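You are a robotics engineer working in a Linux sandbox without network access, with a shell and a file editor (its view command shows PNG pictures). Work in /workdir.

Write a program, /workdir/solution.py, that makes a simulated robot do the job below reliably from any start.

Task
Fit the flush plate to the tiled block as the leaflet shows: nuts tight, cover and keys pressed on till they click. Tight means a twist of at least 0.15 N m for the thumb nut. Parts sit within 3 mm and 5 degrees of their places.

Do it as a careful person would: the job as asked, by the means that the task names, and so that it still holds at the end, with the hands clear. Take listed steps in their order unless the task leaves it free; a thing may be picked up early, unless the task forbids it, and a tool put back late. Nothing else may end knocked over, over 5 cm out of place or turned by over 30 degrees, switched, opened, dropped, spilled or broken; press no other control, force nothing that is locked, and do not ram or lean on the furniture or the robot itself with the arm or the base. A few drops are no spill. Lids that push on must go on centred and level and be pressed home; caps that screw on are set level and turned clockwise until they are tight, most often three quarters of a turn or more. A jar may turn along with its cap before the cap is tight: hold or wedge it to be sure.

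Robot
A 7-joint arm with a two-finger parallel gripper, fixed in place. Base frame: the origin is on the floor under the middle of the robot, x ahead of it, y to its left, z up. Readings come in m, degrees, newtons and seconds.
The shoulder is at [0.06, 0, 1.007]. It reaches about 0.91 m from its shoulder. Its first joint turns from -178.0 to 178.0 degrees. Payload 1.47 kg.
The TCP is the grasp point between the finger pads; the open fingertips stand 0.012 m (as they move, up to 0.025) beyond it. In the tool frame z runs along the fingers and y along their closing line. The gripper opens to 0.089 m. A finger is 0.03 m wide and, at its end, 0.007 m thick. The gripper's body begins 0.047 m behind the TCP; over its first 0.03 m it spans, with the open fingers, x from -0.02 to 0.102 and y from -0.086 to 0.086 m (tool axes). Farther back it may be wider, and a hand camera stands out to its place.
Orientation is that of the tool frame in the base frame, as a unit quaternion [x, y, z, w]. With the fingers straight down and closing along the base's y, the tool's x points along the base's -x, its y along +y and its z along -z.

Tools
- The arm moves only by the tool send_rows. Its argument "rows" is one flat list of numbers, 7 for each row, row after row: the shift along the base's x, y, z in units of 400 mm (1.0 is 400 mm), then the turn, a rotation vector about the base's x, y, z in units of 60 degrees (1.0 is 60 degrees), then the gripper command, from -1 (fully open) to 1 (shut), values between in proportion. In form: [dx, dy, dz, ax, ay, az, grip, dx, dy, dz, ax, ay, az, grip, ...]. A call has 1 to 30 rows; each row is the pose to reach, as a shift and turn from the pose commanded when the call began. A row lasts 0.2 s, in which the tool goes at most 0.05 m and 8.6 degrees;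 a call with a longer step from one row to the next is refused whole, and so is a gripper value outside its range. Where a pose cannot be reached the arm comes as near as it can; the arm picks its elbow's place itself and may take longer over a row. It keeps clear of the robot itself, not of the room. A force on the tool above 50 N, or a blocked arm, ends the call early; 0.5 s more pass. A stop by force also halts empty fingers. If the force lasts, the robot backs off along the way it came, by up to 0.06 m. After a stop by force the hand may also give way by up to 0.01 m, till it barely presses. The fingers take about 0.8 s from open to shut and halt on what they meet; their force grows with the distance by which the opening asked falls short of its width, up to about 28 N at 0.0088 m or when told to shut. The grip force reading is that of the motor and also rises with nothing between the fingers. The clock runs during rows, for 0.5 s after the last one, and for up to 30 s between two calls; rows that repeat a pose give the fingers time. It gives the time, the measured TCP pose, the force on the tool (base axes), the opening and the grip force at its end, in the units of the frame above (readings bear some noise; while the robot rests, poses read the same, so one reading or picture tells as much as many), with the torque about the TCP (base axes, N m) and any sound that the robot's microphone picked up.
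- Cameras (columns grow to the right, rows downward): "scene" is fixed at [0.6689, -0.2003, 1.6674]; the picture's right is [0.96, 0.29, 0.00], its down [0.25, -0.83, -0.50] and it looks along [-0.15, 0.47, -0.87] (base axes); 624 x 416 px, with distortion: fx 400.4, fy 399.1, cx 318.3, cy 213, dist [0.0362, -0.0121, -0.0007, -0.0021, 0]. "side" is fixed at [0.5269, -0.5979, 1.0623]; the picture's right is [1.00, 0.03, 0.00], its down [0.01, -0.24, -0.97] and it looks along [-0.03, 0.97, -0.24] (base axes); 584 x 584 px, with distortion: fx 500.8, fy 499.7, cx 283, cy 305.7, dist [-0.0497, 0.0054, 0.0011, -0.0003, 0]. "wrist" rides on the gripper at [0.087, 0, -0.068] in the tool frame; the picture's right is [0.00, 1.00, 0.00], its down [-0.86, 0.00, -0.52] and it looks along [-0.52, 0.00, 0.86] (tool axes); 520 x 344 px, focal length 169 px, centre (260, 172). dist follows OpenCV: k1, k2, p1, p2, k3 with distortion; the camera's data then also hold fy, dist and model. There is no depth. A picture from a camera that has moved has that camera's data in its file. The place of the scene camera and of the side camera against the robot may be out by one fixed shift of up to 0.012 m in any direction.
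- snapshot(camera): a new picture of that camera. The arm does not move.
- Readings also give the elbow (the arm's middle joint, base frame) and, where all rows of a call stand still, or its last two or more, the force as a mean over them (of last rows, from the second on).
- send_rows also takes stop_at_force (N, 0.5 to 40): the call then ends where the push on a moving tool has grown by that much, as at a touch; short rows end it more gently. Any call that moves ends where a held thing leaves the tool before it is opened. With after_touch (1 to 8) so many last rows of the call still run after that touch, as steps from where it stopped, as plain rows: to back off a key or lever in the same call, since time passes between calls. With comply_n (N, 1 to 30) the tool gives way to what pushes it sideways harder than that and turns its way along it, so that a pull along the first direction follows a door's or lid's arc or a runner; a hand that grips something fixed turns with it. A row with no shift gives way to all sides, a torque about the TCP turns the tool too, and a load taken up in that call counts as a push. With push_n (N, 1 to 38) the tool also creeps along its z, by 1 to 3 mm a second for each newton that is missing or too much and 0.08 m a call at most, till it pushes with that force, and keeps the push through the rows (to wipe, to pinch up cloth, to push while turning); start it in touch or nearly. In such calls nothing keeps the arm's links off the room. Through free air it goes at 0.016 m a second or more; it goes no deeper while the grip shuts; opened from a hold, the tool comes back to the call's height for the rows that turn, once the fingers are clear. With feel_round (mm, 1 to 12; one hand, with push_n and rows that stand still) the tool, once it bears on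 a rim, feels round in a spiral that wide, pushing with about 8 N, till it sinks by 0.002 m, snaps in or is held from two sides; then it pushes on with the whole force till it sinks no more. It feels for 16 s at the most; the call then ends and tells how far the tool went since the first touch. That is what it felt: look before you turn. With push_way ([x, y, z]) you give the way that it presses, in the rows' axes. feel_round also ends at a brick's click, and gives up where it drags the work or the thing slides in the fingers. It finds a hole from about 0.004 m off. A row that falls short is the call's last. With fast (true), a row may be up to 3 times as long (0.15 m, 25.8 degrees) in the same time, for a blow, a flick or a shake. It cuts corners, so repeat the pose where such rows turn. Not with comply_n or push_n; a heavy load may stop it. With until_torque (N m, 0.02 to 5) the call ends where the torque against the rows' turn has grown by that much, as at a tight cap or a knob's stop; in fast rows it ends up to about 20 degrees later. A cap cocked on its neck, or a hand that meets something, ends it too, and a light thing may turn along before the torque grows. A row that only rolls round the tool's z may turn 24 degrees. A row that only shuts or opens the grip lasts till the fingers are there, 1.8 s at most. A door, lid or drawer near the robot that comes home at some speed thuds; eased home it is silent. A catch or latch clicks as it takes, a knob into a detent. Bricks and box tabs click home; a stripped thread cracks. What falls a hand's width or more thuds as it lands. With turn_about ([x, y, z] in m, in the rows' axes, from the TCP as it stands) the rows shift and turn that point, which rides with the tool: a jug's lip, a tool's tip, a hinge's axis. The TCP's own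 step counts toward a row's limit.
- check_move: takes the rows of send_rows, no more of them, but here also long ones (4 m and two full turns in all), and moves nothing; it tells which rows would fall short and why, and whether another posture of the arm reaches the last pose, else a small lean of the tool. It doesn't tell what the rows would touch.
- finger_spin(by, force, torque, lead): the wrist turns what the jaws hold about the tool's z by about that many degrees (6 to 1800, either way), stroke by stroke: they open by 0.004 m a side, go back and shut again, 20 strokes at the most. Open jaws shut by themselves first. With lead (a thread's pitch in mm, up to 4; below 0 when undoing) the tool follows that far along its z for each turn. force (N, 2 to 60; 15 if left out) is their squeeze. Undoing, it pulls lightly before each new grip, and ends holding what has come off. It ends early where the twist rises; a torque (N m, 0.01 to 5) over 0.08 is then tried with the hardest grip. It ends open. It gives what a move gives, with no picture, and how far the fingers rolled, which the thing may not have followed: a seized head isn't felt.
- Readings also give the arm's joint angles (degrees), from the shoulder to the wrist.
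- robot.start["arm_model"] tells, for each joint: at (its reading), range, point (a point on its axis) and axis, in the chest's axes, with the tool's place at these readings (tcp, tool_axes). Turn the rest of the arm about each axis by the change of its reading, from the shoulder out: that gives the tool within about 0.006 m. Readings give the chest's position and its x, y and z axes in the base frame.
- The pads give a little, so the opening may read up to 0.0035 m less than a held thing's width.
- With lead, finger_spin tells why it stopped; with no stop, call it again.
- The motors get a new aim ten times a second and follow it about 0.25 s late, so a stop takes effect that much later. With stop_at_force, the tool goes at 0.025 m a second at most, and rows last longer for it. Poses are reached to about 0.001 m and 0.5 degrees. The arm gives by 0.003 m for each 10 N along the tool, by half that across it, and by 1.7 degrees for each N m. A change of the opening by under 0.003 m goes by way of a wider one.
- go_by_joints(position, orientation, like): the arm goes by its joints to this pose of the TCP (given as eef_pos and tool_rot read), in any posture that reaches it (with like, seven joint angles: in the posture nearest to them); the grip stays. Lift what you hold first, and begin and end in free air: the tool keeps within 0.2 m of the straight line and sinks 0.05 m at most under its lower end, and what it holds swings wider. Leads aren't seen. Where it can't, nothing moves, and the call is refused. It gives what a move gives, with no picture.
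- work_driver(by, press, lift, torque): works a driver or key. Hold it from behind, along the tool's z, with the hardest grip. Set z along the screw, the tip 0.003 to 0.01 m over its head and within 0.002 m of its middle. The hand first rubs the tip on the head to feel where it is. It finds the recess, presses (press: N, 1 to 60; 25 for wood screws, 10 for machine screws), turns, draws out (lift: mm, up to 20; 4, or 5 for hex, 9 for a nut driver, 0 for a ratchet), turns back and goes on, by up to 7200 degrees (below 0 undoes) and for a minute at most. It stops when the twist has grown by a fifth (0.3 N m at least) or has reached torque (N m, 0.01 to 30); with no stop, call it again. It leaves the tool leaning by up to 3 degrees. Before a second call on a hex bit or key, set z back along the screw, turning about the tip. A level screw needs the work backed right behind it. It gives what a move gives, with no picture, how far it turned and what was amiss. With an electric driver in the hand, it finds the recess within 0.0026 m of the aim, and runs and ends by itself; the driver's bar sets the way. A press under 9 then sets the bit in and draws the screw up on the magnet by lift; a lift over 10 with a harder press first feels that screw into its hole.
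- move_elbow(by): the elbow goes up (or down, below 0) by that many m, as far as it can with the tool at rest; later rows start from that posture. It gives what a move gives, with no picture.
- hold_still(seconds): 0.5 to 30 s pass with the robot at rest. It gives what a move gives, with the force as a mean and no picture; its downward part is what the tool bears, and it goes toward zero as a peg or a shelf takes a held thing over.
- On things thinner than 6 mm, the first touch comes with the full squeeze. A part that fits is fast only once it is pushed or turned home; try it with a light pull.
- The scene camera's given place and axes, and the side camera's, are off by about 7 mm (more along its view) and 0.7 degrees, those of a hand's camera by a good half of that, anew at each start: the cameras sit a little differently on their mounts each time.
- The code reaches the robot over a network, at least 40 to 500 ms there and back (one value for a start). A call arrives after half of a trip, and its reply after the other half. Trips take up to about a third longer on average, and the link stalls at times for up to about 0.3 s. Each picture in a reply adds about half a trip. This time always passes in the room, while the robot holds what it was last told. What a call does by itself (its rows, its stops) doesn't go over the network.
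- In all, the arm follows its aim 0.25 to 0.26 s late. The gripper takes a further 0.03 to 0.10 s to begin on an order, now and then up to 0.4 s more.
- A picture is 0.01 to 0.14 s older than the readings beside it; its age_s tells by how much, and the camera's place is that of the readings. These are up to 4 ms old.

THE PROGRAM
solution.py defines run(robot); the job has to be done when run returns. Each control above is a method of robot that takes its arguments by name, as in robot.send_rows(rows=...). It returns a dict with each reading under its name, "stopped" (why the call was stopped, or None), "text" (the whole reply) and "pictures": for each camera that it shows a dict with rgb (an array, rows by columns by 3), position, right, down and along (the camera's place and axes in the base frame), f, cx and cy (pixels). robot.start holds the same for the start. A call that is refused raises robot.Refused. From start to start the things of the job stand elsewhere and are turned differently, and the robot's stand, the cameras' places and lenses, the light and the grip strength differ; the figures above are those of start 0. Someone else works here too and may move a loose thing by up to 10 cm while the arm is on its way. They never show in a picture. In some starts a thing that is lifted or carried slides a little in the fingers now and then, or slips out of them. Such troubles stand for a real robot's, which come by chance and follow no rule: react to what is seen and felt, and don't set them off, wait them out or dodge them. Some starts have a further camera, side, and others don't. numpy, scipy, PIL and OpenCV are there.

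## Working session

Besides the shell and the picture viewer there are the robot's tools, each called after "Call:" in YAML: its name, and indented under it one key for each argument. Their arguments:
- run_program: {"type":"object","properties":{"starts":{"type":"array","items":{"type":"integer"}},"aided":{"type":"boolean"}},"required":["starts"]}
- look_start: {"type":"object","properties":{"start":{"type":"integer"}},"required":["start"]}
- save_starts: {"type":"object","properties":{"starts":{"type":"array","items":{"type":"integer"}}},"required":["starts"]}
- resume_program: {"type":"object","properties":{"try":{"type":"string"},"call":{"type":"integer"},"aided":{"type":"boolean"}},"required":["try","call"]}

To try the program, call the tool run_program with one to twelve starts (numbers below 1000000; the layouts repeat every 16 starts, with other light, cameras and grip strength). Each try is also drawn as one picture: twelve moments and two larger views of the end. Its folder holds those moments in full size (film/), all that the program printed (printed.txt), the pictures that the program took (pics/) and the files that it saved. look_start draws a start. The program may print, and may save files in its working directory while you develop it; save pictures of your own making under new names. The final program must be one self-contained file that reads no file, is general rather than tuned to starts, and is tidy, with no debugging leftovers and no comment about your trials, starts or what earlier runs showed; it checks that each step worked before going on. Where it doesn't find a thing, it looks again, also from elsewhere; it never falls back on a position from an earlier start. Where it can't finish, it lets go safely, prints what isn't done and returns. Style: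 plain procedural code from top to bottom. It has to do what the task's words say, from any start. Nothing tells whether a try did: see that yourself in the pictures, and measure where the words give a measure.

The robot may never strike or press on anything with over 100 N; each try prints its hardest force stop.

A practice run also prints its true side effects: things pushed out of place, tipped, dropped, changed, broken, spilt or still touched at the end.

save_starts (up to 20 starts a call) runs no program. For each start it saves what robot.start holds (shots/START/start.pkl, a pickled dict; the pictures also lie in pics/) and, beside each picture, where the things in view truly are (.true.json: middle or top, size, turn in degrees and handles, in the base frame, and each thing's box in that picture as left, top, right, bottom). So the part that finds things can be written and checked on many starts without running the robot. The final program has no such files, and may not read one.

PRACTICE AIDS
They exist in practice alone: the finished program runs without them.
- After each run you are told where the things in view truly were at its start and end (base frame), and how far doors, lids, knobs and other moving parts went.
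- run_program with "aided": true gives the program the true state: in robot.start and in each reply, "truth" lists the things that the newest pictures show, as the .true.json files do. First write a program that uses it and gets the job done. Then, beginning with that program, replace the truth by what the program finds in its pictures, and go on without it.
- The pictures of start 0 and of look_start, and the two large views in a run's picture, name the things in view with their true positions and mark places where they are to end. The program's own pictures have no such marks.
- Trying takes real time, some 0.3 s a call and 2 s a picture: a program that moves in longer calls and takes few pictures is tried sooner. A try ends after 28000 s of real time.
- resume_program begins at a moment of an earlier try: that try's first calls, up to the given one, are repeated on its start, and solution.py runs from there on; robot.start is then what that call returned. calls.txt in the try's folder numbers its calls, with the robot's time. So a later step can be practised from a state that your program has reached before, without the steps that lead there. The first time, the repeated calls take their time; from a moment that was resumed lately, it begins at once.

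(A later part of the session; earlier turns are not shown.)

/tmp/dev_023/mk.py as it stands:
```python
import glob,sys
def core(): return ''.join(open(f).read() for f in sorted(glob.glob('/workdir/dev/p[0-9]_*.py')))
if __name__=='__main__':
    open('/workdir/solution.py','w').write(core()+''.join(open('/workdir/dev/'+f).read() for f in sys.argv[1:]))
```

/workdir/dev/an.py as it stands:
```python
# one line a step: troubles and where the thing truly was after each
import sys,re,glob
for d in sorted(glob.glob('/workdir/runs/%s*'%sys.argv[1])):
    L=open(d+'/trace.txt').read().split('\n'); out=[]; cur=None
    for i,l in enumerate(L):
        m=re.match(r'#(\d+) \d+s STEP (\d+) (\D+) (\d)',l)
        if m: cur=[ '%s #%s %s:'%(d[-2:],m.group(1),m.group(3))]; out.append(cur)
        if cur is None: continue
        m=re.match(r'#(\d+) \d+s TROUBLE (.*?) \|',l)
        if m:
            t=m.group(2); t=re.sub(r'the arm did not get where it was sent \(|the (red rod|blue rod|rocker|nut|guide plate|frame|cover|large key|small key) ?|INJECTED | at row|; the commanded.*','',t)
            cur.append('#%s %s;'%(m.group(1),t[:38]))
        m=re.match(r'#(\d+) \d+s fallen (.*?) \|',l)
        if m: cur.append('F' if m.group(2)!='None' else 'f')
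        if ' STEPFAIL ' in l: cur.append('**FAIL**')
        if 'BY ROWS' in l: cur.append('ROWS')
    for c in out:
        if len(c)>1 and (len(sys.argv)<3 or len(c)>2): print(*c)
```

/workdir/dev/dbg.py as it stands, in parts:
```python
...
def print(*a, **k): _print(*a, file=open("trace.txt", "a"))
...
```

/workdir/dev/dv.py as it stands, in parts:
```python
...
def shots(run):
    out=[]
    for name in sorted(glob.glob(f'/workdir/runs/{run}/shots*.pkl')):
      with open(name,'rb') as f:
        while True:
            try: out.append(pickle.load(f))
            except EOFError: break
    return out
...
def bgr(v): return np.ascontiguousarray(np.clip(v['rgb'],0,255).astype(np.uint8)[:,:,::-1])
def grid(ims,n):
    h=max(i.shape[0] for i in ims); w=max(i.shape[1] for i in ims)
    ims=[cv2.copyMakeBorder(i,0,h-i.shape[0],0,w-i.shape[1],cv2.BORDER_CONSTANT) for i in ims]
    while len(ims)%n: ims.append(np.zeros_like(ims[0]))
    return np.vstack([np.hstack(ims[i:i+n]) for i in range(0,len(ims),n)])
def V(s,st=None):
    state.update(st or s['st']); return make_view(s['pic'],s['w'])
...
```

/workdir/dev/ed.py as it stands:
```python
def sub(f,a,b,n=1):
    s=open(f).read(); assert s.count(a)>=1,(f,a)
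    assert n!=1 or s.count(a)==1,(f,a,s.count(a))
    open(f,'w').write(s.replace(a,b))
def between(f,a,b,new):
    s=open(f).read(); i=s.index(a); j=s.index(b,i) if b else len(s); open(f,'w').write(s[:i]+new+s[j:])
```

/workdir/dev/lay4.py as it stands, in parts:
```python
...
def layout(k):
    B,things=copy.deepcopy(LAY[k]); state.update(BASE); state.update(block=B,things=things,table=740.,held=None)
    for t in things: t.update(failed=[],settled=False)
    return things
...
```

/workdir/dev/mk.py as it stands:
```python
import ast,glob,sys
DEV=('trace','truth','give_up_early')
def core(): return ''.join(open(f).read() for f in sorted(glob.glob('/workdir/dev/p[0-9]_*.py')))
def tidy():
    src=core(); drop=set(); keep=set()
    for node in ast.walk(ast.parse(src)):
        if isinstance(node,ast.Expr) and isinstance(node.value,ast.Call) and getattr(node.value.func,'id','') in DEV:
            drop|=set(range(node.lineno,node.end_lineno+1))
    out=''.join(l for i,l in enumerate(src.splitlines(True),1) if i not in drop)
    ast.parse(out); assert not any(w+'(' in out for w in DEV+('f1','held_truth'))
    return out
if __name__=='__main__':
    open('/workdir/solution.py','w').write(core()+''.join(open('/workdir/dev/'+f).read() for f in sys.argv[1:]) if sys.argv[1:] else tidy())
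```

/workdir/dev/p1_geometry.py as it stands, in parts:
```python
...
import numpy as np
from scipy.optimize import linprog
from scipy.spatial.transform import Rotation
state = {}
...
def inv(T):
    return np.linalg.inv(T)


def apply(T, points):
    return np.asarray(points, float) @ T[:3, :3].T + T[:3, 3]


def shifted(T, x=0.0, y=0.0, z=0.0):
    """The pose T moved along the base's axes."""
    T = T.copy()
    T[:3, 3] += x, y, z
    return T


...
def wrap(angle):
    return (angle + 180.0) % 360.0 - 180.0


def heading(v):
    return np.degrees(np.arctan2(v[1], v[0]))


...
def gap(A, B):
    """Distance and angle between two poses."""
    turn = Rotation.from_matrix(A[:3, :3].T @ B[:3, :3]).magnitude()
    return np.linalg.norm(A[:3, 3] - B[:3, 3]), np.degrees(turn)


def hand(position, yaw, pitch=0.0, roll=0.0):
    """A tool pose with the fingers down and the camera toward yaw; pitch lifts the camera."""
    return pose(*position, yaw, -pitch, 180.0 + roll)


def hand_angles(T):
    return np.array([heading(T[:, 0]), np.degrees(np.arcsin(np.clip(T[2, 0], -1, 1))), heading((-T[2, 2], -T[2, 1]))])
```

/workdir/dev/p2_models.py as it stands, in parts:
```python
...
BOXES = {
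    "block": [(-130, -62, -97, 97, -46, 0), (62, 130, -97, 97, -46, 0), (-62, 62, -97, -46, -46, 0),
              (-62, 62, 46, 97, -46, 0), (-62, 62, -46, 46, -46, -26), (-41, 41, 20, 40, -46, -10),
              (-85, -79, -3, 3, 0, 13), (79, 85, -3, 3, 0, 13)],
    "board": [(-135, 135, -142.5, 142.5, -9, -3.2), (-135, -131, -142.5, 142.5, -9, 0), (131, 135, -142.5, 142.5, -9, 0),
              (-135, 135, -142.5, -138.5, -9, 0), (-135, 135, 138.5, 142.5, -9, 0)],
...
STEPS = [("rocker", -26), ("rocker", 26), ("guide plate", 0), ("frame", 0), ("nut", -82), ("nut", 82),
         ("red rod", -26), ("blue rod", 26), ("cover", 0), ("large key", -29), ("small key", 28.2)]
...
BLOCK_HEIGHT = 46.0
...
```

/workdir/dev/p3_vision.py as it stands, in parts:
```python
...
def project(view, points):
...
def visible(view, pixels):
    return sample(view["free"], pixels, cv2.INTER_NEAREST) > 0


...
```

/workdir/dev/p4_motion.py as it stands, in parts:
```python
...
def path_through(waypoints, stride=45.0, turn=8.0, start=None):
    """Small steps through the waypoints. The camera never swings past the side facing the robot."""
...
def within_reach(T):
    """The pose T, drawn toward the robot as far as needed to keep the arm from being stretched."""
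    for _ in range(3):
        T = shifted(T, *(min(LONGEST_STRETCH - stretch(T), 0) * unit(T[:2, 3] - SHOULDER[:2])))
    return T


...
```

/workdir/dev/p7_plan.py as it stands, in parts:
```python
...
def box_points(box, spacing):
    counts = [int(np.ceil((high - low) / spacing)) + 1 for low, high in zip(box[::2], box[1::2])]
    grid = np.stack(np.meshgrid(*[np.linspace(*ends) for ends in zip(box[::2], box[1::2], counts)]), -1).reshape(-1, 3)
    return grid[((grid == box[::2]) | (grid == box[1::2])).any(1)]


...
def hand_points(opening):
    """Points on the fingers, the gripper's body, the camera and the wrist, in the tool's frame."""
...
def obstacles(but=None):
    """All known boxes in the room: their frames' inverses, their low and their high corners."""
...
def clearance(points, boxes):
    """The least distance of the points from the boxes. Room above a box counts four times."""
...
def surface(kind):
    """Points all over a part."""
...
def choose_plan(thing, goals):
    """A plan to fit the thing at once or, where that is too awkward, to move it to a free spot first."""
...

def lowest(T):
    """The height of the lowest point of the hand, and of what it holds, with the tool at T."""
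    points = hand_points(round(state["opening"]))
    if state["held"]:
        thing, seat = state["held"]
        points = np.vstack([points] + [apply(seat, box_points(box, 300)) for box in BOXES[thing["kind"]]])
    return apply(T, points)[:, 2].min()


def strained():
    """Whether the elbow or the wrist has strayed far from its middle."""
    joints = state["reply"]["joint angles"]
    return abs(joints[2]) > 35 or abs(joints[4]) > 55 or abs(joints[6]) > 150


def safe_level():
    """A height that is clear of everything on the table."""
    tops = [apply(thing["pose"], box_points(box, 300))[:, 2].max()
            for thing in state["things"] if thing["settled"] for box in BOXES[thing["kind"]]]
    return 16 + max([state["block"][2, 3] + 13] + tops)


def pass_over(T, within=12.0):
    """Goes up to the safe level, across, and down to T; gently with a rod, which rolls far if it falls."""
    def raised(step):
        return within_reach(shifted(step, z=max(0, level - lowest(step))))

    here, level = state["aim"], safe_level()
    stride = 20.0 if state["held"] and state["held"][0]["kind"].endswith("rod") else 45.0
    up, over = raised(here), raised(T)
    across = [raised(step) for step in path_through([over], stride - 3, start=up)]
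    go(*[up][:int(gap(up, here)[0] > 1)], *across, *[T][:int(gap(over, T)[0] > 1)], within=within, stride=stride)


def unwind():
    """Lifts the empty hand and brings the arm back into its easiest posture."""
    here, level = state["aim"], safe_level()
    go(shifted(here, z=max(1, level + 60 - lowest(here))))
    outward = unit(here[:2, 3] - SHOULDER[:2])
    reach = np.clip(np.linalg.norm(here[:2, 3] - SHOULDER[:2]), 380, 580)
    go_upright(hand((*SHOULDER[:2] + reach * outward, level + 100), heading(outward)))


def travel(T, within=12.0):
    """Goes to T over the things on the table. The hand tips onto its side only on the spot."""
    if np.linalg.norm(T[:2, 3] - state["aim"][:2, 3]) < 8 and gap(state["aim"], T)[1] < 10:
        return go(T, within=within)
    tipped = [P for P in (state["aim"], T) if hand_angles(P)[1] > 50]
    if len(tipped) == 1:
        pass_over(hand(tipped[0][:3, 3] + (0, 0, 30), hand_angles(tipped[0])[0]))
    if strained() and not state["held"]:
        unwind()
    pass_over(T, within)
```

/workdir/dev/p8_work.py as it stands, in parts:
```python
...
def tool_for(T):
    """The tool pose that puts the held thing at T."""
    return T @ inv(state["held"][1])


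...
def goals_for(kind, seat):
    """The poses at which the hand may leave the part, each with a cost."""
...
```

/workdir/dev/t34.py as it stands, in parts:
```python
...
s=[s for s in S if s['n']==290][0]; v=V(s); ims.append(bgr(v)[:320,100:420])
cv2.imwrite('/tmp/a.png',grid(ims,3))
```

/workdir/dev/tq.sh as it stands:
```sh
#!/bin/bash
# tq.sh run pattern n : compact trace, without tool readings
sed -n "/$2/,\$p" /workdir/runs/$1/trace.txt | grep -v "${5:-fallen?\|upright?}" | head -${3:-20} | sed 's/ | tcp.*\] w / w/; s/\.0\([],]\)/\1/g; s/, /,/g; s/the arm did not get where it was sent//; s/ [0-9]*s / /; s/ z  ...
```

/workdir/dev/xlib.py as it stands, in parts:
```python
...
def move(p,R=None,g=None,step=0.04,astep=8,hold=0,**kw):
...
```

Call:
run_program:
  starts: [64,81,82,84,85,86,87,89,90,91]
  aided: true

```text
start 64: the program ran to its end; ended at 1445 s after 743 calls; force stops 0; side effects: rod blue on the floor; key large on the floor; picture: runs/031_start64/film.png
truly, at the start (base frame, m): rocker middle [0.312, 0.517, 0.754], turned -143.0 degrees; push rod middle [0.778, 0.007, 0.747], turned -49.0 degrees; rocker middle [0.314, 0.367, 0.748], turned -150.0 degrees; push rod middle [0.7, -0.053, 0.747], turned -172.0 degrees; guide plate middle [0.177, 0.606, 0.754], turned -48.0 degrees; mounting frame middle [0.322, 0.659, 0.753], turned -48.0 degrees; thumb nut middle [0.839, 0.133, 0.745], turned -125.0 degrees; thumb nut middle [0.478, 0.161, 0.745], turned -78.0 degrees; cover plate middle [0.728, 0.233, 0.758], turned -45.0 degrees; large flush key middle [0.413, 0.263, 0.748], turned -126.0 degrees; small flush key middle [0.664, 0.067, 0.754], turned 81.0 degrees; tiled block middle [0.491, 0.414, 0.769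], turned -45.0 degrees; key board middle [0.686, 0.191, 0.758], turned -45.0 degrees
truly, at the end (base frame, m): rocker middle [0.517, 0.402, 0.768], turned -45.0 degrees; push rod middle [0.473, 0.432, 0.779], turned -29.0 degrees; rocker middle [0.481, 0.439, 0.768], turned -45.0 degrees; push rod middle [0.681, 0.228, 0.007], turned -4.0 degrees; guide plate middle [0.491, 0.414, 0.789], turned -45.0 degrees; mounting frame middle [0.492, 0.414, 0.793], turned 135.0 degrees; thumb nut middle [0.839, 0.133, 0.745], turned -125.0 degrees; thumb nut middle [0.549, 0.356, 0.795], turned -127.0 degrees; cover plate middle [0.491, 0.414, 0.798], turned -45.0 degrees; large flush key middle [0.305, 0.139, 0.008], turned 60.0 degrees; small flush key middle [0.617, 0.234, 0.754], turned 80.0 degrees; tiled block middle [0.491, 0.414, 0.769], turned -45.0 degrees; rocker board middle [0.276, 0.618, 0.744], turned -48.0 degrees; key board middle [0.684, 0.192, 0.758], turned -46.0 degrees; flush plate leaflet middle [0.676, 0.655, 0.873], turned -48.0 degrees
failed steps [7, 9, 10]

start 81: the program ran to its end; ended at 1002 s after 483 calls; force stops 0; side effects: none; picture: runs/031_start81/film.png
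truly, at the start (base frame, m): rocker middle [0.319, 0.096, 0.748], turned -179.0 degrees; push rod middle [0.381, -0.4, 0.753], turned -8.0 degrees; rocker middle [0.349, -0.029, 0.748], turned -7.0 degrees; push rod middle [0.297, -0.569, 0.747], turned -79.0 degrees; guide plate middle [0.393, 0.24, 0.754], turned -88.0 degrees; mounting frame middle [0.538, 0.187, 0.753], turned -88.0 degrees; thumb nut middle [0.297, -0.365, 0.745], turned 27.0 degrees; thumb nut middle [0.377, -0.359, 0.751], turned 20.0 degrees; cover plate middle [0.53, -0.4, 0.758], turned -90.0 degrees; large flush key middle [0.334, -0.196, 0.748], turned -35.0 degrees; small flush key middle [0.546, -0.594, 0.748], turned -113.0 degrees; tiled block middle [0.49, -0.105, 0.769], turned -90.0 degrees; flush plate leaflet middle [0.79, -0.159, 0.873], turned -95.0 degrees; rocker board middle [0.476, 0.185, 0.744], turned -88.0 degrees; key board middle [0.47, -0.4, 0.758], turned -90.0 degrees
truly, at the end (base frame, m): rocker middle [0.462, -0.087, 0.762], turned -175.0 degrees; push rod middle [0.49, -0.078, 0.779], turned -170.0 degrees; rocker middle [0.501, -0.079, 0.768], turned -90.0 degrees; push rod middle [0.491, -0.13, 0.779], turned 145.0 degrees; guide plate middle [0.49, -0.105, 0.789], turned -90.0 degrees; mounting frame middle [0.489, -0.105, 0.793], turned 90.0 degrees; thumb nut middle [0.297, -0.365, 0.745], turned 27.0 degrees; thumb nut middle [0.49, -0.187, 0.795], turned 59.0 degrees; cover plate middle [0.49, -0.105, 0.798], turned -90.0 degrees; large flush key middle [0.49, -0.076, 0.808], turned -90.0 degrees; small flush key middle [0.49, -0.133, 0.808], turned 90.0 degrees; tiled block middle [0.49, -0.105, 0.769], turned -90.0 degrees; rocker board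 middle [0.476, 0.185, 0.744], turned -88.0 degrees; flush plate leaflet middle [0.79, -0.159, 0.873], turned -95.0 degrees; key board middle [0.47, -0.4, 0.758], turned -90.0 degrees; teal mailer front wall middle [0.567, -0.065, 0.483], turned to 0.0 degrees (shut 90.0, open 0.0)
truly, parts that move: teal mailer front wall turns from 90 (shut) to 0 (open) degrees: 0 at the start, 0 to 0 on the way, 0 at the end; teal mailer left front ear turns from 90 (shut) to 0 (open) degrees: -0 at the start, -0 to -0 on the way, -0 at the end; teal mailer right front ear turns from 90 (shut) to 0 (open) degrees: -0 at the start, -0 to -0 on the way, -0 at the end; teal mailer left wall top turns from 90 (shut) to 0 (open) degrees: 0 at the start, 0 to 0 on the way, 0 at the end; teal mailer left inner wall turns from 90 (shut) to 0 (open) degrees: 0 at the start, 0 to 0 on the way, 0 at the end; teal mailer right inner wall turns from 90 (shut) to 0 (open) degrees: 0 at the start, 0 to 0 on the way, 0 at the end
failed steps [1]

start 82: the program ran to its end; ended at 1357 s after 591 calls; force stops 0; side effects: none; picture: runs/031_start82/film.png
truly, at the start (base frame, m): rocker middle [0.145, 0.494, 0.748], turned 10.0 degrees; push rod middle [0.593, 0.12, 0.753], turned 169.0 degrees; rocker middle [0.272, 0.431, 0.748], turned 86.0 degrees; push rod middle [0.494, 0.122, 0.747], turned 115.0 degrees; guide plate middle [0.117, 0.645, 0.754], turned -45.0 degrees; mounting frame middle [0.259, 0.704, 0.753], turned -45.0 degrees; thumb nut middle [0.398, 0.234, 0.745], turned 176.0 degrees; thumb nut middle [0.57, 0.084, 0.745], turned -67.0 degrees; cover plate middle [0.693, 0.269, 0.758], turned -45.0 degrees; large flush key middle [0.528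, 0.228, 0.754], turned -45.0 degrees; small flush key middle [0.582, 0.175, 0.754], turned -45.0 degrees; tiled block middle [0.456, 0.449, 0.769], turned -45.0 degrees; key board middle [0.651, 0.226, 0.758], turned -45.0 degrees
truly, at the end (base frame, m): rocker middle [0.482, 0.438, 0.768], turned -45.0 degrees; push rod middle [0.438, 0.468, 0.779], turned -149.0 degrees; rocker middle [0.446, 0.475, 0.768], turned -44.0 degrees; push rod middle [0.474, 0.431, 0.779], turned -45.0 degrees; guide plate middle [0.456, 0.45, 0.789], turned -45.0 degrees; mounting frame middle [0.457, 0.449, 0.793], turned -45.0 degrees; thumb nut middle [0.514, 0.391, 0.795], turned 170.0 degrees; thumb nut middle [0.57, 0.084, 0.745], turned -67.0 degrees; cover plate middle [0.456, 0.449, 0.798], turned -45.0 degrees; large flush key middle [0.436, 0.469, 0.808], turned -45.0 degrees; small flush key middle [0.545, 0.329, 0.772], turned 42.0 degrees; tiled block middle [0.456, 0.449, 0.769], turned -45.0 degrees; key board middle [0.651, 0.226, 0.758], turned -45.0 degrees; flush plate leaflet middle [0.659, 0.676, 0.873], turned -55.0 degrees; rocker board middle [0.215, 0.66, 0.744], turned -45.0 degrees
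failed steps [10]

start 84: the program ran to its end; ended at 1052 s after 503 calls; force stops 0; side effects: rod blue on the floor; picture: runs/031_start84/film.png
truly, at the start (base frame, m): rocker middle [0.266, 0.402, 0.754], turned -46.0 degrees; push rod middle [0.785, -0.089, 0.747], turned 14.0 degrees; rocker middle [0.43, 0.176, 0.748], turned -11.0 degrees; push rod middle [0.696, -0.012, 0.753], turned 38.0 degrees; guide plate middle [0.191, 0.479, 0.754], turned -46.0 degrees; mounting frame middle [0.335, 0.536, 0.753], turned -46.0 degrees; thumb nut middle [0.533, 0.017, 0.745], turned -136.0 degrees; thumb nut middle [0.823, -0.024, 0.745], turned 43.0 degrees; cover plate middle [0.764, 0.127, 0.758], turned -45.0 degrees; large flush key middle [0.503, 0.11, 0.748], turned -56.0 degrees; small flush key middle [0.653, 0.033, 0.754], turned -45.0 degrees
truly, at the end (base frame, m): rocker middle [0.553, 0.296, 0.768], turned -45.0 degrees; push rod middle [0.508, 0.326, 0.779], turned -4.0 degrees; rocker middle [0.516, 0.333, 0.768], turned -45.0 degrees; push rod middle [0.609, 0.339, 0.037], turned 135.0 degrees; guide plate middle [0.527, 0.307, 0.789], turned -45.0 degrees; mounting frame middle [0.527, 0.308, 0.793], turned 135.0 degrees; thumb nut middle [0.585, 0.249, 0.795], turned 117.0 degrees; thumb nut middle [0.823, -0.024, 0.745], turned 43.0 degrees; cover plate middle [0.527, 0.307, 0.798], turned -45.0 degrees; large flush key middle [0.506, 0.328, 0.808], turned -44.0 degrees; small flush key middle [0.547, 0.288, 0.808], turned -45.0 degrees; tiled block middle [0.527, 0.307, 0.769], turned -45.0 degrees; rocker board middle [0.29, 0.493, 0.744], turned -46.0 degrees; key board middle [0.721, 0.085, 0.758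], turned -45.0 degrees; flush plate leaflet middle [0.807, 0.453, 0.873], turned -44.0 degrees; teal mailer front wall middle [0.553, 0.391, 0.483], turned to 0.0 degrees (shut 90.0, open 0.0)
truly, parts that move: teal mailer front wall turns from 90 (shut) to 0 (open) degrees: 0 at the start, 0 to 0 on the way, 0 at the end; teal mailer right front ear turns from 90 (shut) to 0 (open) degrees: -0 at the start, -0 to -0 on the way, -0 at the end; teal mailer left front ear turns from 90 (shut) to 0 (open) degrees: -0 at the start, -0 to -0 on the way, -0 at the end
failed steps [7]

start 85: the program ran to its end; ended at 1939 s after 459 calls; force stops 3, the hardest at 50 N; side effects: none; picture: runs/031_start85/film.png
truly, at the start (base frame, m): rocker middle [0.281, 0.279, 0.748], turned 126.0 degrees; push rod middle [0.739, -0.025, 0.747], turned -106.0 degrees; rocker middle [0.045, 0.454, 0.748], turned 48.0 degrees; push rod middle [0.46, 0.124, 0.753], turned 12.0 degrees; guide plate middle [0.11, 0.535, 0.754], turned -47.0 degrees; mounting frame middle [0.254, 0.589, 0.753], turned -47.0 degrees; thumb nut middle [0.676, -0.133, 0.745], turned -178.0 degrees; thumb nut middle [0.571, -0.022, 0.751], turned -157.0 degrees; cover plate middle [0.654, 0.159, 0.758], turned -46.0 degrees; large flush key middle [0.555, 0.075, 0.754], turned 4.0 degrees; small flush key middle [0.33, 0.221, 0.748], turned 147.0 degrees; key board middle [0.611, 0.117, 0.758], turned -46.0 degrees; tiled block middle [0.421, 0.343, 0.769], turned -45.0 degrees
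truly, at the end (base frame, m): rocker middle [0.409, 0.369, 0.768], turned -45.0 degrees; push rod middle [0.402, 0.36, 0.779], turned -102.0 degrees; rocker middle [0.447, 0.332, 0.768], turned -45.0 degrees; push rod middle [0.439, 0.324, 0.779], turned -34.0 degrees; guide plate middle [0.421, 0.342, 0.789], turned -45.0 degrees; mounting frame middle [0.421, 0.342, 0.793], turned 135.0 degrees; thumb nut middle [0.676, -0.133, 0.745], turned -178.0 degrees; thumb nut middle [0.479, 0.285, 0.795], turned -171.0 degrees; cover plate middle [0.421, 0.343, 0.798], turned -45.0 degrees; large flush key middle [0.4, 0.363, 0.808], turned 135.0 degrees; small flush key middle [0.441, 0.323, 0.808], turned 136.0 degrees; tiled block middle [0.421, 0.343, 0.769], turned -45.0 degrees; rocker board middle [0.209, 0.547, 0.744], turned -47.0 degrees; key board middle [0.611, 0.117, 0.758], turned -46.0 degrees; flush plate leaflet middle [0.639, 0.553, 0.873], turned -52.0 degrees
failed steps [5]

start 86: the program ran to its end; ended at 1389 s after 629 calls; force stops 0; side effects: rod blue on the floor; picture: runs/031_start86/film.png
truly, at the start (base frame, m): rocker middle [0.306, 0.364, 0.748], turned 34.0 degrees; push rod middle [0.566, 0.038, 0.747], turned -136.0 degrees; rocker middle [0.306, 0.501, 0.754], turned -31.0 degrees; push rod middle [0.521, 0.141, 0.75], turned -71.0 degrees; guide plate middle [0.18, 0.609, 0.754], turned -50.0 degrees; mounting frame middle [0.327, 0.657, 0.753], turned -50.0 degrees; thumb nut middle [0.681, -0.063, 0.745], turned -129.0 degrees; thumb nut middle [0.813, 0.029, 0.745], turned -172.0 degrees; cover plate middle [0.728, 0.233, 0.758], turned -45.0 degrees; large flush key middle [0.412, 0.271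, 0.748], turned 170.0 degrees; small flush key middle [0.617, 0.139, 0.754], turned -45.0 degrees; key board middle [0.686, 0.191, 0.758], turned -45.0 degrees
truly, at the end (base frame, m): rocker middle [0.37, 0.358, 0.752], turned -39.0 degrees; push rod middle [0.472, 0.432, 0.779], turned 26.0 degrees; rocker middle [0.48, 0.439, 0.768], turned -45.0 degrees; push rod middle [0.894, -0.06, 0.007], turned -154.0 degrees; guide plate middle [0.491, 0.414, 0.789], turned -45.0 degrees; mounting frame middle [0.492, 0.413, 0.793], turned 135.0 degrees; thumb nut middle [0.681, -0.063, 0.745], turned -129.0 degrees; thumb nut middle [0.549, 0.356, 0.795], turned -165.0 degrees; cover plate middle [0.491, 0.414, 0.798], turned -45.0 degrees; large flush key middle [0.471, 0.434, 0.808], turned 135.0 degrees; small flush key middle [0.511, 0.394, 0.808], turned -45.0 degrees; tiled block middle [0.491, 0.414, 0.769], turned -45.0 degrees; rocker board middle [0.28, 0.617, 0.744], turned -50.0 degrees; key board middle [0.686, 0.191, 0.758], turned -45.0 degrees; flush plate leaflet middle [0.703, 0.626, 0.873], turned -45.0 degrees
failed steps [1, 7]

start 87: the program ran to its end; ended at 1117 s after 566 calls; force stops 0; side effects: none; picture: runs/031_start87/film.png
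truly, at the start (base frame, m): rocker middle [0.235, 0.316, 0.748], turned -123.0 degrees; push rod middle [0.539, 0.003, 0.747], turned 9.0 degrees; rocker middle [0.34, 0.266, 0.748], turned 158.0 degrees; push rod middle [0.627, -0.078, 0.747], turned 45.0 degrees; guide plate middle [0.186, 0.524, 0.754], turned -46.0 degrees; mounting frame middle [0.329, 0.581, 0.753], turned -46.0 degrees; thumb nut middle [0.719, -0.13, 0.745], turned -130.0 degrees; thumb nut middle [0.884, 0.016, 0.745], turned -24.0 degrees; cover plate middle [0.728, 0.163, 0.758], turned -45.0 degrees; large flush key middle [0.592, 0.087, 0.754], turned 137.0 degrees; small flush key middle [0.457, 0.168, 0.748], turned 39.0 degrees; tiled block middle [0.491, 0.343, 0.769], turned -45.0 degrees; rocker board middle [0.285, 0.539, 0.744], turned -46.0 degrees
truly, at the end (base frame, m): rocker middle [0.518, 0.332, 0.768], turned -45.0 degrees; push rod middle [0.473, 0.361, 0.779], turned 145.0 degrees; rocker middle [0.481, 0.369, 0.768], turned -45.0 degrees; push rod middle [0.51, 0.323, 0.779], turned -154.0 degrees; guide plate middle [0.492, 0.342, 0.789], turned -45.0 degrees; mounting frame middle [0.492, 0.342, 0.793], turned 135.0 degrees; thumb nut middle [0.719, -0.13, 0.745], turned -130.0 degrees; thumb nut middle [0.549, 0.285, 0.795], turned -31.0 degrees; cover plate middle [0.491, 0.343, 0.798], turned -45.0 degrees; large flush key middle [0.571, 0.179, 0.756], turned -53.0 degrees; small flush key middle [0.411, 0.153, 0.748], turned -76.0 degrees; tiled block middle [0.491, 0.343, 0.769], turned -45.0 degrees; rocker board middle [0.285, 0.539, 0.744], turned -46.0 degrees; flush plate leaflet middle [0.695, 0.568, 0.873], turned -43.0 degrees; key board middle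 [0.686, 0.12, 0.758], turned -45.0 degrees
failed steps [9, 10]

start 89: the program ran to its end; ended at 948 s after 428 calls; force stops 0; side effects: none; picture: runs/031_start89/film.png
truly, at the start (base frame, m): rocker middle [0.156, 0.488, 0.748], turned -132.0 degrees; push rod middle [0.704, 0.063, 0.753], turned 59.0 degrees; rocker middle [0.392, 0.294, 0.748], turned 117.0 degrees; push rod middle [0.586, 0.104, 0.756], turned -14.0 degrees; guide plate middle [0.195, 0.574, 0.754], turned -45.0 degrees; mounting frame middle [0.337, 0.634, 0.753], turned -45.0 degrees; thumb nut middle [0.59, 0.054, 0.745], turned 105.0 degrees; thumb nut middle [0.613, 0.009, 0.745], turned -176.0 degrees; cover plate middle [0.764, 0.198, 0.758], turned -45.0 degrees; large flush key middle [0.461, 0.221, 0.748], turned 97.0 degrees; small flush key middle [0.769, -0.07, 0.748], turned 56.0 degrees; tiled block middle [0.527, 0.378, 0.769], turned -45.0 degrees; key board middle [0.721, 0.156, 0.758], turned -45.0 degrees
truly, at the end (base frame, m): rocker middle [0.553, 0.367, 0.768], turned -45.0 degrees; push rod middle [0.508, 0.396, 0.779], turned 45.0 degrees; rocker middle [0.516, 0.404, 0.768], turned -44.0 degrees; push rod middle [0.545, 0.36, 0.779], turned 60.0 degrees; guide plate middle [0.527, 0.378, 0.789], turned -45.0 degrees; mounting frame middle [0.527, 0.378, 0.793], turned 135.0 degrees; thumb nut middle [0.585, 0.32, 0.795], turned 37.0 degrees; thumb nut middle [0.613, 0.009, 0.745], turned -176.0 degrees; cover plate middle [0.527, 0.378, 0.798], turned -46.0 degrees; large flush key middle [0.506, 0.399, 0.808], turned 134.0 degrees; small flush key middle [0.546, 0.358, 0.808], turned -46.0 degrees; tiled block middle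 [0.527, 0.378, 0.769], turned -45.0 degrees; key board middle [0.721, 0.156, 0.758], turned -45.0 degrees; rocker board middle [0.293, 0.59, 0.744], turned -45.0 degrees; flush plate leaflet middle [0.683, 0.65, 0.873], turned -57.0 degrees; teal mailer front wall middle [0.553, 0.461, 0.483], turned to 0.0 degrees (shut 90.0, open 0.0)
truly, parts that move: teal mailer front wall turns from 90 (shut) to 0 (open) degrees: 0 at the start, 0 to 0 on the way, 0 at the end; teal mailer left front ear turns from 90 (shut) to 0 (open) degrees: -0 at the start, -0 to -0 on the way, -0 at the end; teal mailer right front ear turns from 90 (shut) to 0 (open) degrees: -0 at the start, -0 to -0 on the way, -0 at the end
failed steps []

start 90: the program ran to its end; ended at 877 s after 506 calls; force stops 0; side effects: none; picture: runs/031_start90/film.png
truly, at the start (base frame, m): rocker middle [0.28, 0.252, 0.748], turned -3.0 degrees; push rod middle [0.688, -0.13, 0.747], turned 124.0 degrees; rocker middle [0.087, 0.393, 0.748], turned -144.0 degrees; push rod middle [0.552, -0.015, 0.753], turned 121.0 degrees; guide plate middle [0.153, 0.489, 0.754], turned -46.0 degrees; mounting frame middle [0.296, 0.546, 0.753], turned -46.0 degrees; thumb nut middle [0.64, -0.16, 0.745], turned 69.0 degrees; thumb nut middle [0.612, -0.046, 0.751], turned -9.0 degrees; cover plate middle [0.693, 0.127, 0.758], turned -45.0 degrees; large flush key middle [0.528, 0.087, 0.754], turned -45.0 degrees; small flush key middle [0.806, -0.112, 0.748], turned 21.0 degrees; rocker board middle [0.251, 0.503, 0.744], turned -46.0 degrees; tiled block middle [0.456, 0.308, 0.769], turned -45.0 degrees
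truly, at the end (base frame, m): rocker middle [0.445, 0.333, 0.768], turned -45.0 degrees; push rod middle [0.438, 0.325, 0.779], turned -149.0 degrees; rocker middle [0.482, 0.297, 0.768], turned -45.0 degrees; push rod middle [0.475, 0.289, 0.779], turned 117.0 degrees; guide plate middle [0.456, 0.307, 0.789], turned -45.0 degrees; mounting frame middle [0.456, 0.308, 0.793], turned 135.0 degrees; thumb nut middle [0.64, -0.16, 0.745], turned 69.0 degrees; thumb nut middle [0.618, 0.065, 0.757], turned 172.0 degrees; cover plate middle [0.456, 0.308, 0.798], turned -45.0 degrees; large flush key middle [0.436, 0.328, 0.808], turned -45.0 degrees; small flush key middle [0.476, 0.288, 0.808], turned -45.0 degrees; tiled block middle [0.456, 0.308, 0.769], turned -45.0 degrees; rocker board middle [0.251, 0.503, 0.744], turned -46.0 degrees; flush plate leaflet middle [0.668, 0.52, 0.873], turned -45.0 degrees; key board middle [0.651, 0.085, 0.758], turned -45.0 degrees
failed steps [5]

start 91: the program ran to its end; ended at 844 s after 449 calls; force stops 0; side effects: none; picture: runs/031_start91/film.png
truly, at the start (base frame, m): rocker middle [0.188, 0.334, 0.748], turned -134.0 degrees; push rod middle [0.522, -0.042, 0.747], turned 112.0 degrees; rocker middle [0.291, 0.241, 0.748], turned -100.0 degrees; push rod middle [0.625, 0.321, 0.756], turned -29.0 degrees; guide plate middle [0.105, 0.531, 0.754], turned -47.0 degrees; mounting frame middle [0.25, 0.585, 0.753], turned -47.0 degrees; thumb nut middle [0.727, -0.026, 0.745], turned -131.0 degrees; thumb nut middle [0.661, -0.149, 0.745], turned -133.0 degrees; cover plate middle [0.658, 0.163, 0.758], turned -45.0 degrees; large flush key middle [0.718, -0.11, 0.748], turned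 148.0 degrees; small flush key middle [0.393, 0.169, 0.748], turned 41.0 degrees; key board middle [0.615, 0.12, 0.758], turned -45.0 degrees; tiled block middle [0.421, 0.343, 0.769], turned -45.0 degrees
truly, at the end (base frame, m): rocker middle [0.447, 0.331, 0.768], turned -45.0 degrees; push rod middle [0.403, 0.361, 0.779], turned 46.0 degrees; rocker middle [0.41, 0.368, 0.768], turned -46.0 degrees; guide plate middle [0.421, 0.343, 0.789], turned -45.0 degrees; mounting frame middle [0.421, 0.342, 0.793], turned 135.0 degrees; thumb nut middle [0.479, 0.285, 0.795], turned 37.0 degrees; thumb nut middle [0.661, -0.149, 0.745], turned -133.0 degrees; cover plate middle [0.421, 0.343, 0.798], turned -45.0 degrees; large flush key middle [0.4, 0.363, 0.808], turned -45.0 degrees; small flush key middle [0.44, 0.323, 0.808], turned -45.0 degrees; tiled block middle [0.421, 0.343, 0.769], turned -45.0 degrees; rocker board middle [0.204, 0.543, 0.744], turned -47.0 degrees; flush plate leaflet middle [0.628, 0.559, 0.873], turned -42.0 degrees; key board middle [0.615, 0.12, 0.758], turned -45.0 degrees; teal mailer front wall middle [0.447, 0.426, 0.483], turned to 0.0 degrees (shut 90.0, open 0.0)
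truly, parts that move: teal mailer front wall turns from 90 (shut) to 0 (open) degrees: 0 at the start, 0 to 0 on the way, 0 at the end
failed steps []
```

```bash
cd /workdir/dev; python3 an.py 031 | grep FAIL | cut -c1-330; grep -c INJECTED /workdir/runs/031*/trace.txt | sed 's/.*start//; s/.trace.txt//' | tr '\n' ' '; for d in /workdir/runs/031*; do grep "truth" $d/trace.txt | grep -v "push rod" | sed -n 's/.*truth \(.*\) \[.*\] yaw .* tilt \([0-9]*\) .*/\1 \2/p' | awk -v d=${d: -2} '$NF>20{print d, $0}' | sort | uniq | tr '\n' ';'; done
```

```text
64 #279 blue rod: f f #313 was not found; f #342 was not found; f #373 was not found; f #404 was not found; **FAIL**
64 #446 large key: #459 drop 6 of 14); f f f #499 was not found; f #528 was not found; f #561 was not found; f #590 was not found; **FAIL**
64 #590 small key: #602 drop 13 of 19); f f f f f #650 was not found; f #679 was not found; f #710 was not found; f #741 was not found; **FAIL**
81 #73 rocker: #85 drop 11 of 15); #97 the fingers met something beside ; #111 the fingers met something beside ; #124 the fingers met something beside ; #136 the fingers met something beside ; **FAIL**
82 #442 small key: #456 drop 17 of 26); f f f f #498 was not found; f #527 was not found; f #560 was not found; f #589 was not found; **FAIL**
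84 #263 blue rod: #279 drop 23 of 30); f f f f f #328 was not found; f #357 was not found; f #390 was not found; f #419 was not found; **FAIL**
85 #165 nut: #178 drop 7 of 19); F #205 does not get tight; #222 does not get tight; #241 does not get tight; #262 does not get tight; **FAIL**
86 #126 rocker: #141 drop 4 of 13); f f f #179 was not found; f #210 was not found; f #241 was not found; f #274 was not found; **FAIL**
86 #425 blue rod: f f #459 was not found; f #488 was not found; f #517 was not found; f #550 was not found; **FAIL**
87 #283 large key: #296 drop 5 of 11); f f F f #328 was not found; f #359 was not found; f #390 was not found; f #421 was not found; **FAIL**
87 #421 small key: #433 drop 6 of 14); f f f #473 was not found; f #504 was not found; f #535 was not found; f #564 was not found; **FAIL**
90 #131 nut: #143 drop 5 of 11); F f F f #189 was not found; f #218 was not found; f #249 was not found; f #278 was not found; **FAIL**
64:7 81:8 82:8 84:6 85:7 86:4 87:4 89:8 90:4 91:7 64 large flush key 180;64 small flush key 180;64 thumb nut 28;81 mounting frame 22;82 rocker 35;82 small flush key 90;85 thumb nut 180;86 rocker 22;86 rocker 24;86 rocker 90;87 large flush key 175;87 small flush key 180;90 thumb nut 90;
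```

```bash
cd /workdir/dev; cat > t37.py <<'E'
# where the rods truly were, whenever that changes
from dv import *
for run in sys.argv[1:]:
    S=shots(run); last={}; B=S[-1]['st']['block']; seen=[]
    for s in S:
        for t in s['truth'] or []:
            if t['name']=='push rod':
                p=apply(inv(B),1000*np.array(t['centre']))
                near=[q for q in seen if np.linalg.norm(q[0]-p)<4]
                if near: near[0][2]=s['n']
                else: seen.append([p,s['n'],s['n'],s['tag'],round(wrap(t['yaw']-heading(B[:,0]))),t['tilt']])
    print(run); 
    for p,a,b,tag,yaw,tilt in seen: print('  ',np.round(p).astype(int).tolist(),a,'-',b,tag,yaw,tilt)
E
OMP_NUM_THREADS=1 python3 t37.py 031_start64 031_start86; python3 an.py 031_start64 | cut -c1-200 | head -6; python3 an.py 031_start86 | cut -c1-200 | head -6
```

```text
031_start64
   [490, -84, -39] 2 - 223 None -4 91
   [477, -182, -39] 2 - 223 None -127 91
   [434, -178, -39] 235 - 241 red rod 126 91
   [265, 4, -779] 235 - 743 red rod 41 91
   [-226, -124, -33] 256 - 262 red rod -151 91
   [-26, 1, -7] 276 - 743 red rod 16 0
031_start86
   [319, -212, -39] 2 - 364 None -91 91
   [214, -171, -36] 2 - 364 None -26 100
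   [205, -185, -39] 376 - 382 red rod -69 91
   [620, -48, -779] 376 - 629 red rod -109 91
   [-25, 1, -7] 400 - 629 red rod 100 0
64 #20 rocker: #34 drop 7 of 17);
64 #102 frame: #115 drop 10 of 26); F
64 #145 nut: #157 drop 4 of 8); F #171 is not where it was;
64 #214 red rod: #231 drop 3 of 30);
64 #279 blue rod: f f #313 was not found; f #342 was not found; f #373 was not found; f #404 was not found; **FAIL**
64 #404 cover: #417 drop 9 of 11); F
86 #22 rocker: #26 is not where it was; #44 drop 9 of 10); #64 has moved too far in the fingers; #77 is not where it was;
86 #126 rocker: #141 drop 4 of 13); f f f #179 was not found; f #210 was not found; f #241 was not found; f #274 was not found; **FAIL**
86 #319 nut: #331 drop 20 of 22);
86 #358 red rod: #372 drop 10 of 28);
86 #425 blue rod: f f #459 was not found; f #488 was not found; f #517 was not found; f #550 was not found; **FAIL**
```

```bash
cd /workdir/dev; ./tq.sh 031_start85 "^#178" 34 150 "fallen?" | grep -v "truth thumb nut .4"; grep -A1 finger_spin /workdir/runs/031_start85/log.txt | grep -o "fingers rolled.*" | cut -c1-170 | head -9
```

```text
#178 TROUBLE  (INJECTED drop at row 7 of 19) w0.0 INJECTED drop at row 7 of 19 
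   truth thumb nut [516.9,-156.8,-41] yaw -133.1 tilt 0
   truth thumb nut [364.2,-152.4,-35] yaw -112.1 tilt 0
#182 locate nut None 0 0.18 w88.5  
#186 fallen [122,-132.3,-32.5] [44,2.4,0.7] w88.5  
   truth thumb nut [516.9,-156.8,-41] yaw -133.1 tilt 0
   truth thumb nut [123.1,-132.9,-41] yaw -97.1 tilt 180
#188 locate nut [123.1,-132.5,-32.5] [44,2.3,0.7] 2 0.96 w88.5  
#190 refit nut [123,-133.1,-34.6] [43.9,0.9,0.7] 0.92 w36.4  
   truth thumb nut [123.1,-132.9,-41] yaw -97.1 tilt 180
#190 plan True 8.06 24 6 [73.9,0,-0] [-0,0,-9] [82,0,21] [60,0,0] w36.4  
#193 down [123,-133.1,-18.7] [73.9,0,180] w36.4  
#195 hold q 0.89 shift [-0.4,0,0.4] turn [0,2.2,-0] TRUE [0,0.2,0.1] tilt 180 w23.3  
#198 hold q 1.0 shift [-0.6,0,0.5] turn [-0,2.5,0] TRUE [-0.7,0.1,0.2] tilt 180 w23.3  
#201 lowered [81.9,0.3,20] [60,-0.1,0.2] w23.3  
#202 spun 1100.0 [-155.6,-0.2,-0.3] 175.4 w35.8  
#203 spun 1080.0 [-156.8,-0.2,-0.8] 175.5 w35.3  
#204 spun 1080.0 [-157.9,-0.1,-1.3] 175.3 w34.6  
#205 spun 360.0 [21.8,0.2,1.1] 8.3 w0.1 the force on the tool passed its limit a 
#205 TROUBLE the nut does not get tight w0.1 the force on the tool passed its limit a 
   truth thumb nut [516.9,-156.8,-41] yaw -133.1 tilt 0
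   truth thumb nut [82.2,-1.4,26] yaw -81.1 tilt 180
#210 locate nut [82,-0.4,15] [44.4,0,0] 1 0.53 w88.2  
#212 refit nut [82.4,-0.5,14.9] [44.4,-0.3,0.3] 0.74 w36.5  
   truth thumb nut [82.9,-0.7,9] yaw -107.1 tilt 180
#212 plan True 8.02 24 6 [74.4,0,-0] [-0,0,-9] [82,0,21] [60,0,0] w36.5  
#215 down [82.4,-0.5,30.9] [74.4,0,180] w36.5  
#217 hold q 0.7 shift [0.4,-0,-0.7] turn [-0,1.1,0] TRUE [0.6,-0.1,-0.6] tilt 180 w23.9  
#218 spun 1090.0 [-161.5,-0,-0.2] 175.1 w36.0  
#219 spun 900.0 [-162.1,0.3,-0.8] 175.3 w36.0  
#220 spun 1080.0 [-163.1,0.3,-1.4] 175.3 w36.5  
#221 spun 1080.0 [-163.8,0.8,-2.2] 175.3 w35.5  
#222 spun 720.0 [16,-1,1.7] 9.9 w0.0 the grip shut on nothing 
#222 TROUBLE the nut does not get tight w0.0 the grip shut on nothing 
fingers rolled: 1100.0 | strokes: 7
fingers rolled: 1080.0 | strokes: 7
fingers rolled: 1080.0 | strokes: 7
fingers rolled: 360.0 | strokes: 3
fingers rolled: 1090.0 | strokes: 7
fingers rolled: 900.0 | strokes: 6
fingers rolled: 1080.0 | strokes: 7
fingers rolled: 1080.0 | strokes: 7
fingers rolled: 720.0 | strokes: 5 | stopped: the grip shut on nothing
```

```bash
cd /workdir/dev; rm -f /tmp/a.png; cat > t38.py <<'E'
# t38.py run:name:tiltmin:tiltmax ... : crops of a thing in such a tilt, the nearest views
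from dv import *
ims=[]
for a in sys.argv[1:]:
    run,name,lo,hi,k=a.split(':'); c=[]
    for s in shots(run):
        for t in s['truth'] or []:
            if name in t['name'] and int(lo)<=t['tilt']<=int(hi) and t['centre'][2]>.7:
                v=V(s); P=1000*np.array(t['centre']); px=project(v,P[None])[0]; d=np.linalg.norm(v['camera'][:3,3]-P)
                if visible(v,px[None,None])[0,0]: c.append((d,s['n'],px,v,t))
    c.sort(key=lambda x:x[0]); last=-99
    for d,n,px,v,t in c:
        if d-last<25: continue
        last=d; R=(24 if 'nut' in name else 60)*169/d; z=100/R; M=np.array([[z,0,100-z*px[0]],[0,z,100-z*px[1]]]); im=cv2.warpAffine(bgr(v),M,(200,200),flags=cv2.INTER_CUBIC)
        cv2.putText(im,'%s #%d t%d d%d'%(run[-2:],n,t['tilt'],d),(2,14),0,.5,(0,255,255),1); ims.append(im); k=int(k)-1
        if k==0: break
cv2.imwrite('/tmp/a.png',grid(ims,6))
E
OMP_NUM_THREADS=1 python3 t38.py 031_start85:nut:170:180:4 031_start85:nut:0:5:3 031_start90:nut:80:100:2 031_start86:rocker:80:100:2 "031_start82:small flush:80:100:2" "031_start87:large flush:170:180:2" "031_start64:small flush:170:180:1" 031_start81:rocker:0:5:2
```

```text
(no output)
```

View /tmp/a.png

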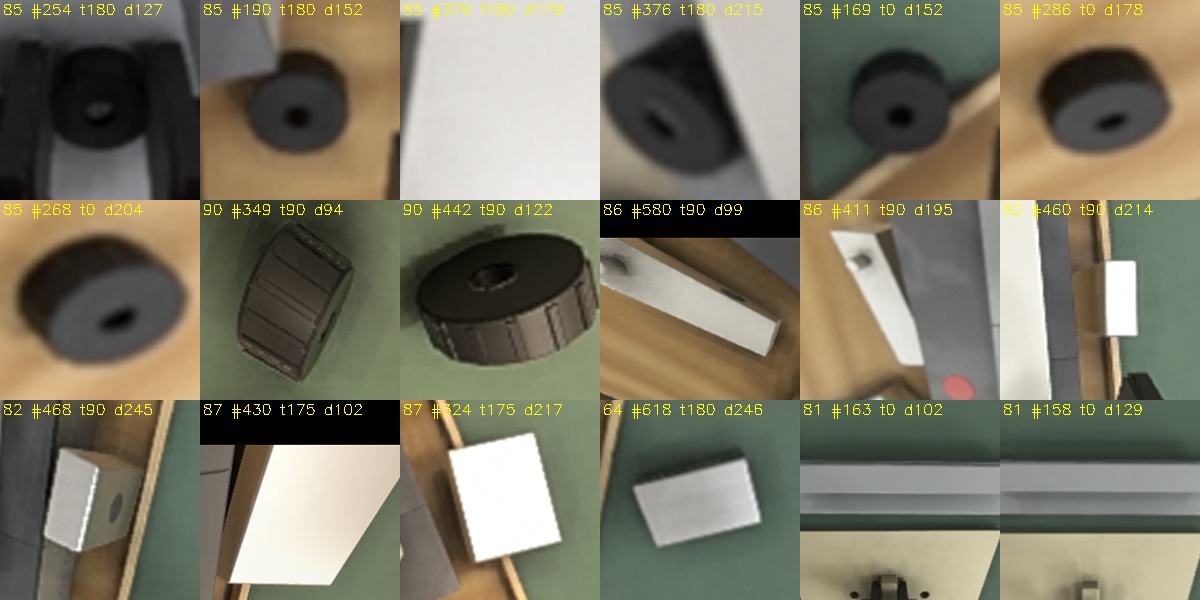

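```bash
cd /workdir/dev; mkdir -p old2; cp p[0-9]_*.py old2/
python3 - <<'E'
from ed import *
between('p7_plan.py','def lowest(T):','def strained','''def lowest(T):
    """The height of the empty hand's lowest point with the tool at T."""
    return apply(T, hand_points(round(state["opening"])))[:, 2].min()


def carrying_heights(steps):
    """For each tool pose, the tool's height at which hand and held thing just clear all that is near."""
    held, seat = state["held"]
    block = state["block"]
    placed = [(block, "block")] + [(thing["pose"], thing["kind"]) for thing in state["things"]
                                   if thing is not held and thing["pose"] is not None]
    corners = np.array([apply(inv(block) @ T, box_points(box, 999)) for T, kind in placed for box in BOXES[kind]])
    low, high = corners.min(1), corners.max(1)
    load, heights = np.vstack([hand_points(round(state["opening"])), apply(seat, surface(held["kind"]))]), []
    for T in steps:
        points = apply(inv(block) @ T, load)
        near = ((points[:, None, :2] > low[:, :2] - 18) & (points[:, None, :2] < high[:, :2] + 18)).all(2)
        heights.append(T[2, 3] + 12 + (np.where(near, high[:, 2], -BLOCK_HEIGHT).max(1) - points[:, 2]).max())
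    return maximum_filter1d(heights, 3)


''')
between('p7_plan.py','def pass_over(T','def unwind','''def pass_over(T, within=12.0):
    """Goes up to the safe level, across, and down to T."""
    def raised(step):
        return within_reach(shifted(step, z=max(0, level - lowest(step))))

    here, level = state["aim"], safe_level()
    up, over = raised(here), raised(T)
    across = [raised(step) for step in path_through([over], 42, start=up)]
    go(*[up][:int(gap(up, here)[0] > 1)], *across, *[T][:int(gap(over, T)[0] > 1)], within=within)


def carry(T, within=12.0):
    """Brings the held thing to T gently and low over the table, so that it would not fall far."""
    here = state["aim"]
    base = min(here[2, 3], T[2, 3])
    first, last = (shifted(end, z=base - end[2, 3]) for end in (here, T))
    steps = [first] + [within_reach(step) for step in path_through([last], 22, start=first)] + [last]
    heights = np.maximum(carrying_heights(steps), base)
    heights[:2] = np.maximum(heights[:2], here[2, 3])
    heights[-2:] = np.maximum(heights[-2:], T[2, 3])
    path = [shifted(step, z=height - base) for step, height in zip(steps, heights)] + [T]
    go(*[step for before, step in zip([here] + path, path) if step is T or max(gap(before, step)) > 0.5], within=within, stride=30)


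''')
between('p7_plan.py','''    tipped = [P for P''',None,'''    move = carry if state["held"] else pass_over
    tipped = [P for P in (state["aim"], T) if hand_angles(P)[1] > 50]
    if len(tipped) == 1:
        move(hand(tipped[0][:3, 3] + (0, 0, 10 if state["held"] else 30), hand_angles(tipped[0])[0]))
    if strained() and not state["held"]:
        unwind()
    move(T, within)


''')
sub('p1_geometry.py','from scipy.optimize','from scipy.ndimage import maximum_filter1d\nfrom scipy.optimize')
E
cat > t39.py <<'E'
# carry paths offline
from lay4 import *
import dv
def go(*w,within=0,stride=45):
    path=path_through(w,stride); th,seat=state['held']; boxes=obstacles(th)
    print(len(path),'rows; bottom over table:',[int(apply(T@seat,surface(th['kind']))[:,2].min()-740) for T in path],'room',round(min(clearance(apply(T,np.vstack([hand_points(round(state['opening'])),apply(seat,surface(th['kind']))])),boxes) for T in path)))
    state['aim']=w[-1]
dv.go=go
for k in map(int,sys.argv[1:]):
    things=layout(k); state['reply']={'joint angles':[0]*7}
    for kind,x in STEPS:
        loose=[t for t in things if t['kind']==kind and not t['settled']]; S=seat(kind,x)
        th=min(loose,key=lambda t:gap(t['pose'],S)[0]); state['held']=None; p=choose_plan(th,goals_for(kind,S))
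        state.update(held=(th,inv(p['pose'])),aim=shifted(th['pose']@p['pose'],z=14),opening=p['width'])
        print(kind,p['final'],end=' '); travel(tool_for(shifted(p['goal'],z=24 if p['final'] else 20)))
        th.update(pose=S,settled=True)
E
OMP_NUM_THREADS=1 python3 t39.py 0 | sed 's/, /,/g'
```

```text
rocker True 16 rows; bottom over table: [24,41,58,58,58,58,58,58,58,58,58,58,58,58,58,44] room 6
rocker True 16 rows; bottom over table: [21,39,58,58,71,71,71,71,71,71,71,68,58,58,58,44] room 6
guide plate True 20 rows; bottom over table: [22,22,33,33,33,33,45,58,58,71,71,71,71,71,71,71,71,71,71,65] room 27
frame True 26 rows; bottom over table: [21,39,58,58,58,71,71,71,71,71,71,71,71,71,68,68,71,71,71,71,71,71,71,71,71,70] room 17
nut True 18 rows; bottom over table: [21,21,26,28,43,58,58,60,71,73,73,73,73,73,73,73,80,80] room 29
nut False 35 rows; bottom over table: [42,42,42,42,42,42,42,42,42,42,42,42,42,58,62,71,71,73,73,73,73,73,73,73,73,73,62,62,62,58,50,35,21,27,27] room 46
red rod True 27 rows; bottom over table: [27,40,48,48,48,48,48,47,47,44,41,42,42,42,58,62,73,73,73,72,72,70,68,73,73,72,72] room 44
17 rows; bottom over table: [77,76,76,75,74,74,73,72,67,62,62,63,59,60,60,57,57] room 20
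blue rod True 23 rows; bottom over table: [21,33,34,34,34,34,34,34,33,33,33,18,36,35,40,55,57,70,71,73,73,72,72] room 31
13 rows; bottom over table: [76,76,75,74,73,73,72,62,63,59,60,57,57] room 20
cover True 17 rows; bottom over table: [21,39,58,62,73,73,73,73,73,73,73,73,73,73,73,73,70] room 21
large key True 14 rows; bottom over table: [36,58,58,81,81,81,81,81,81,81,81,81,84,84] room 35
small key True 21 rows; bottom over table: [48,48,48,48,48,34,20,20,21,34,48,66,81,81,81,81,81,81,88,88,84] room 35
```

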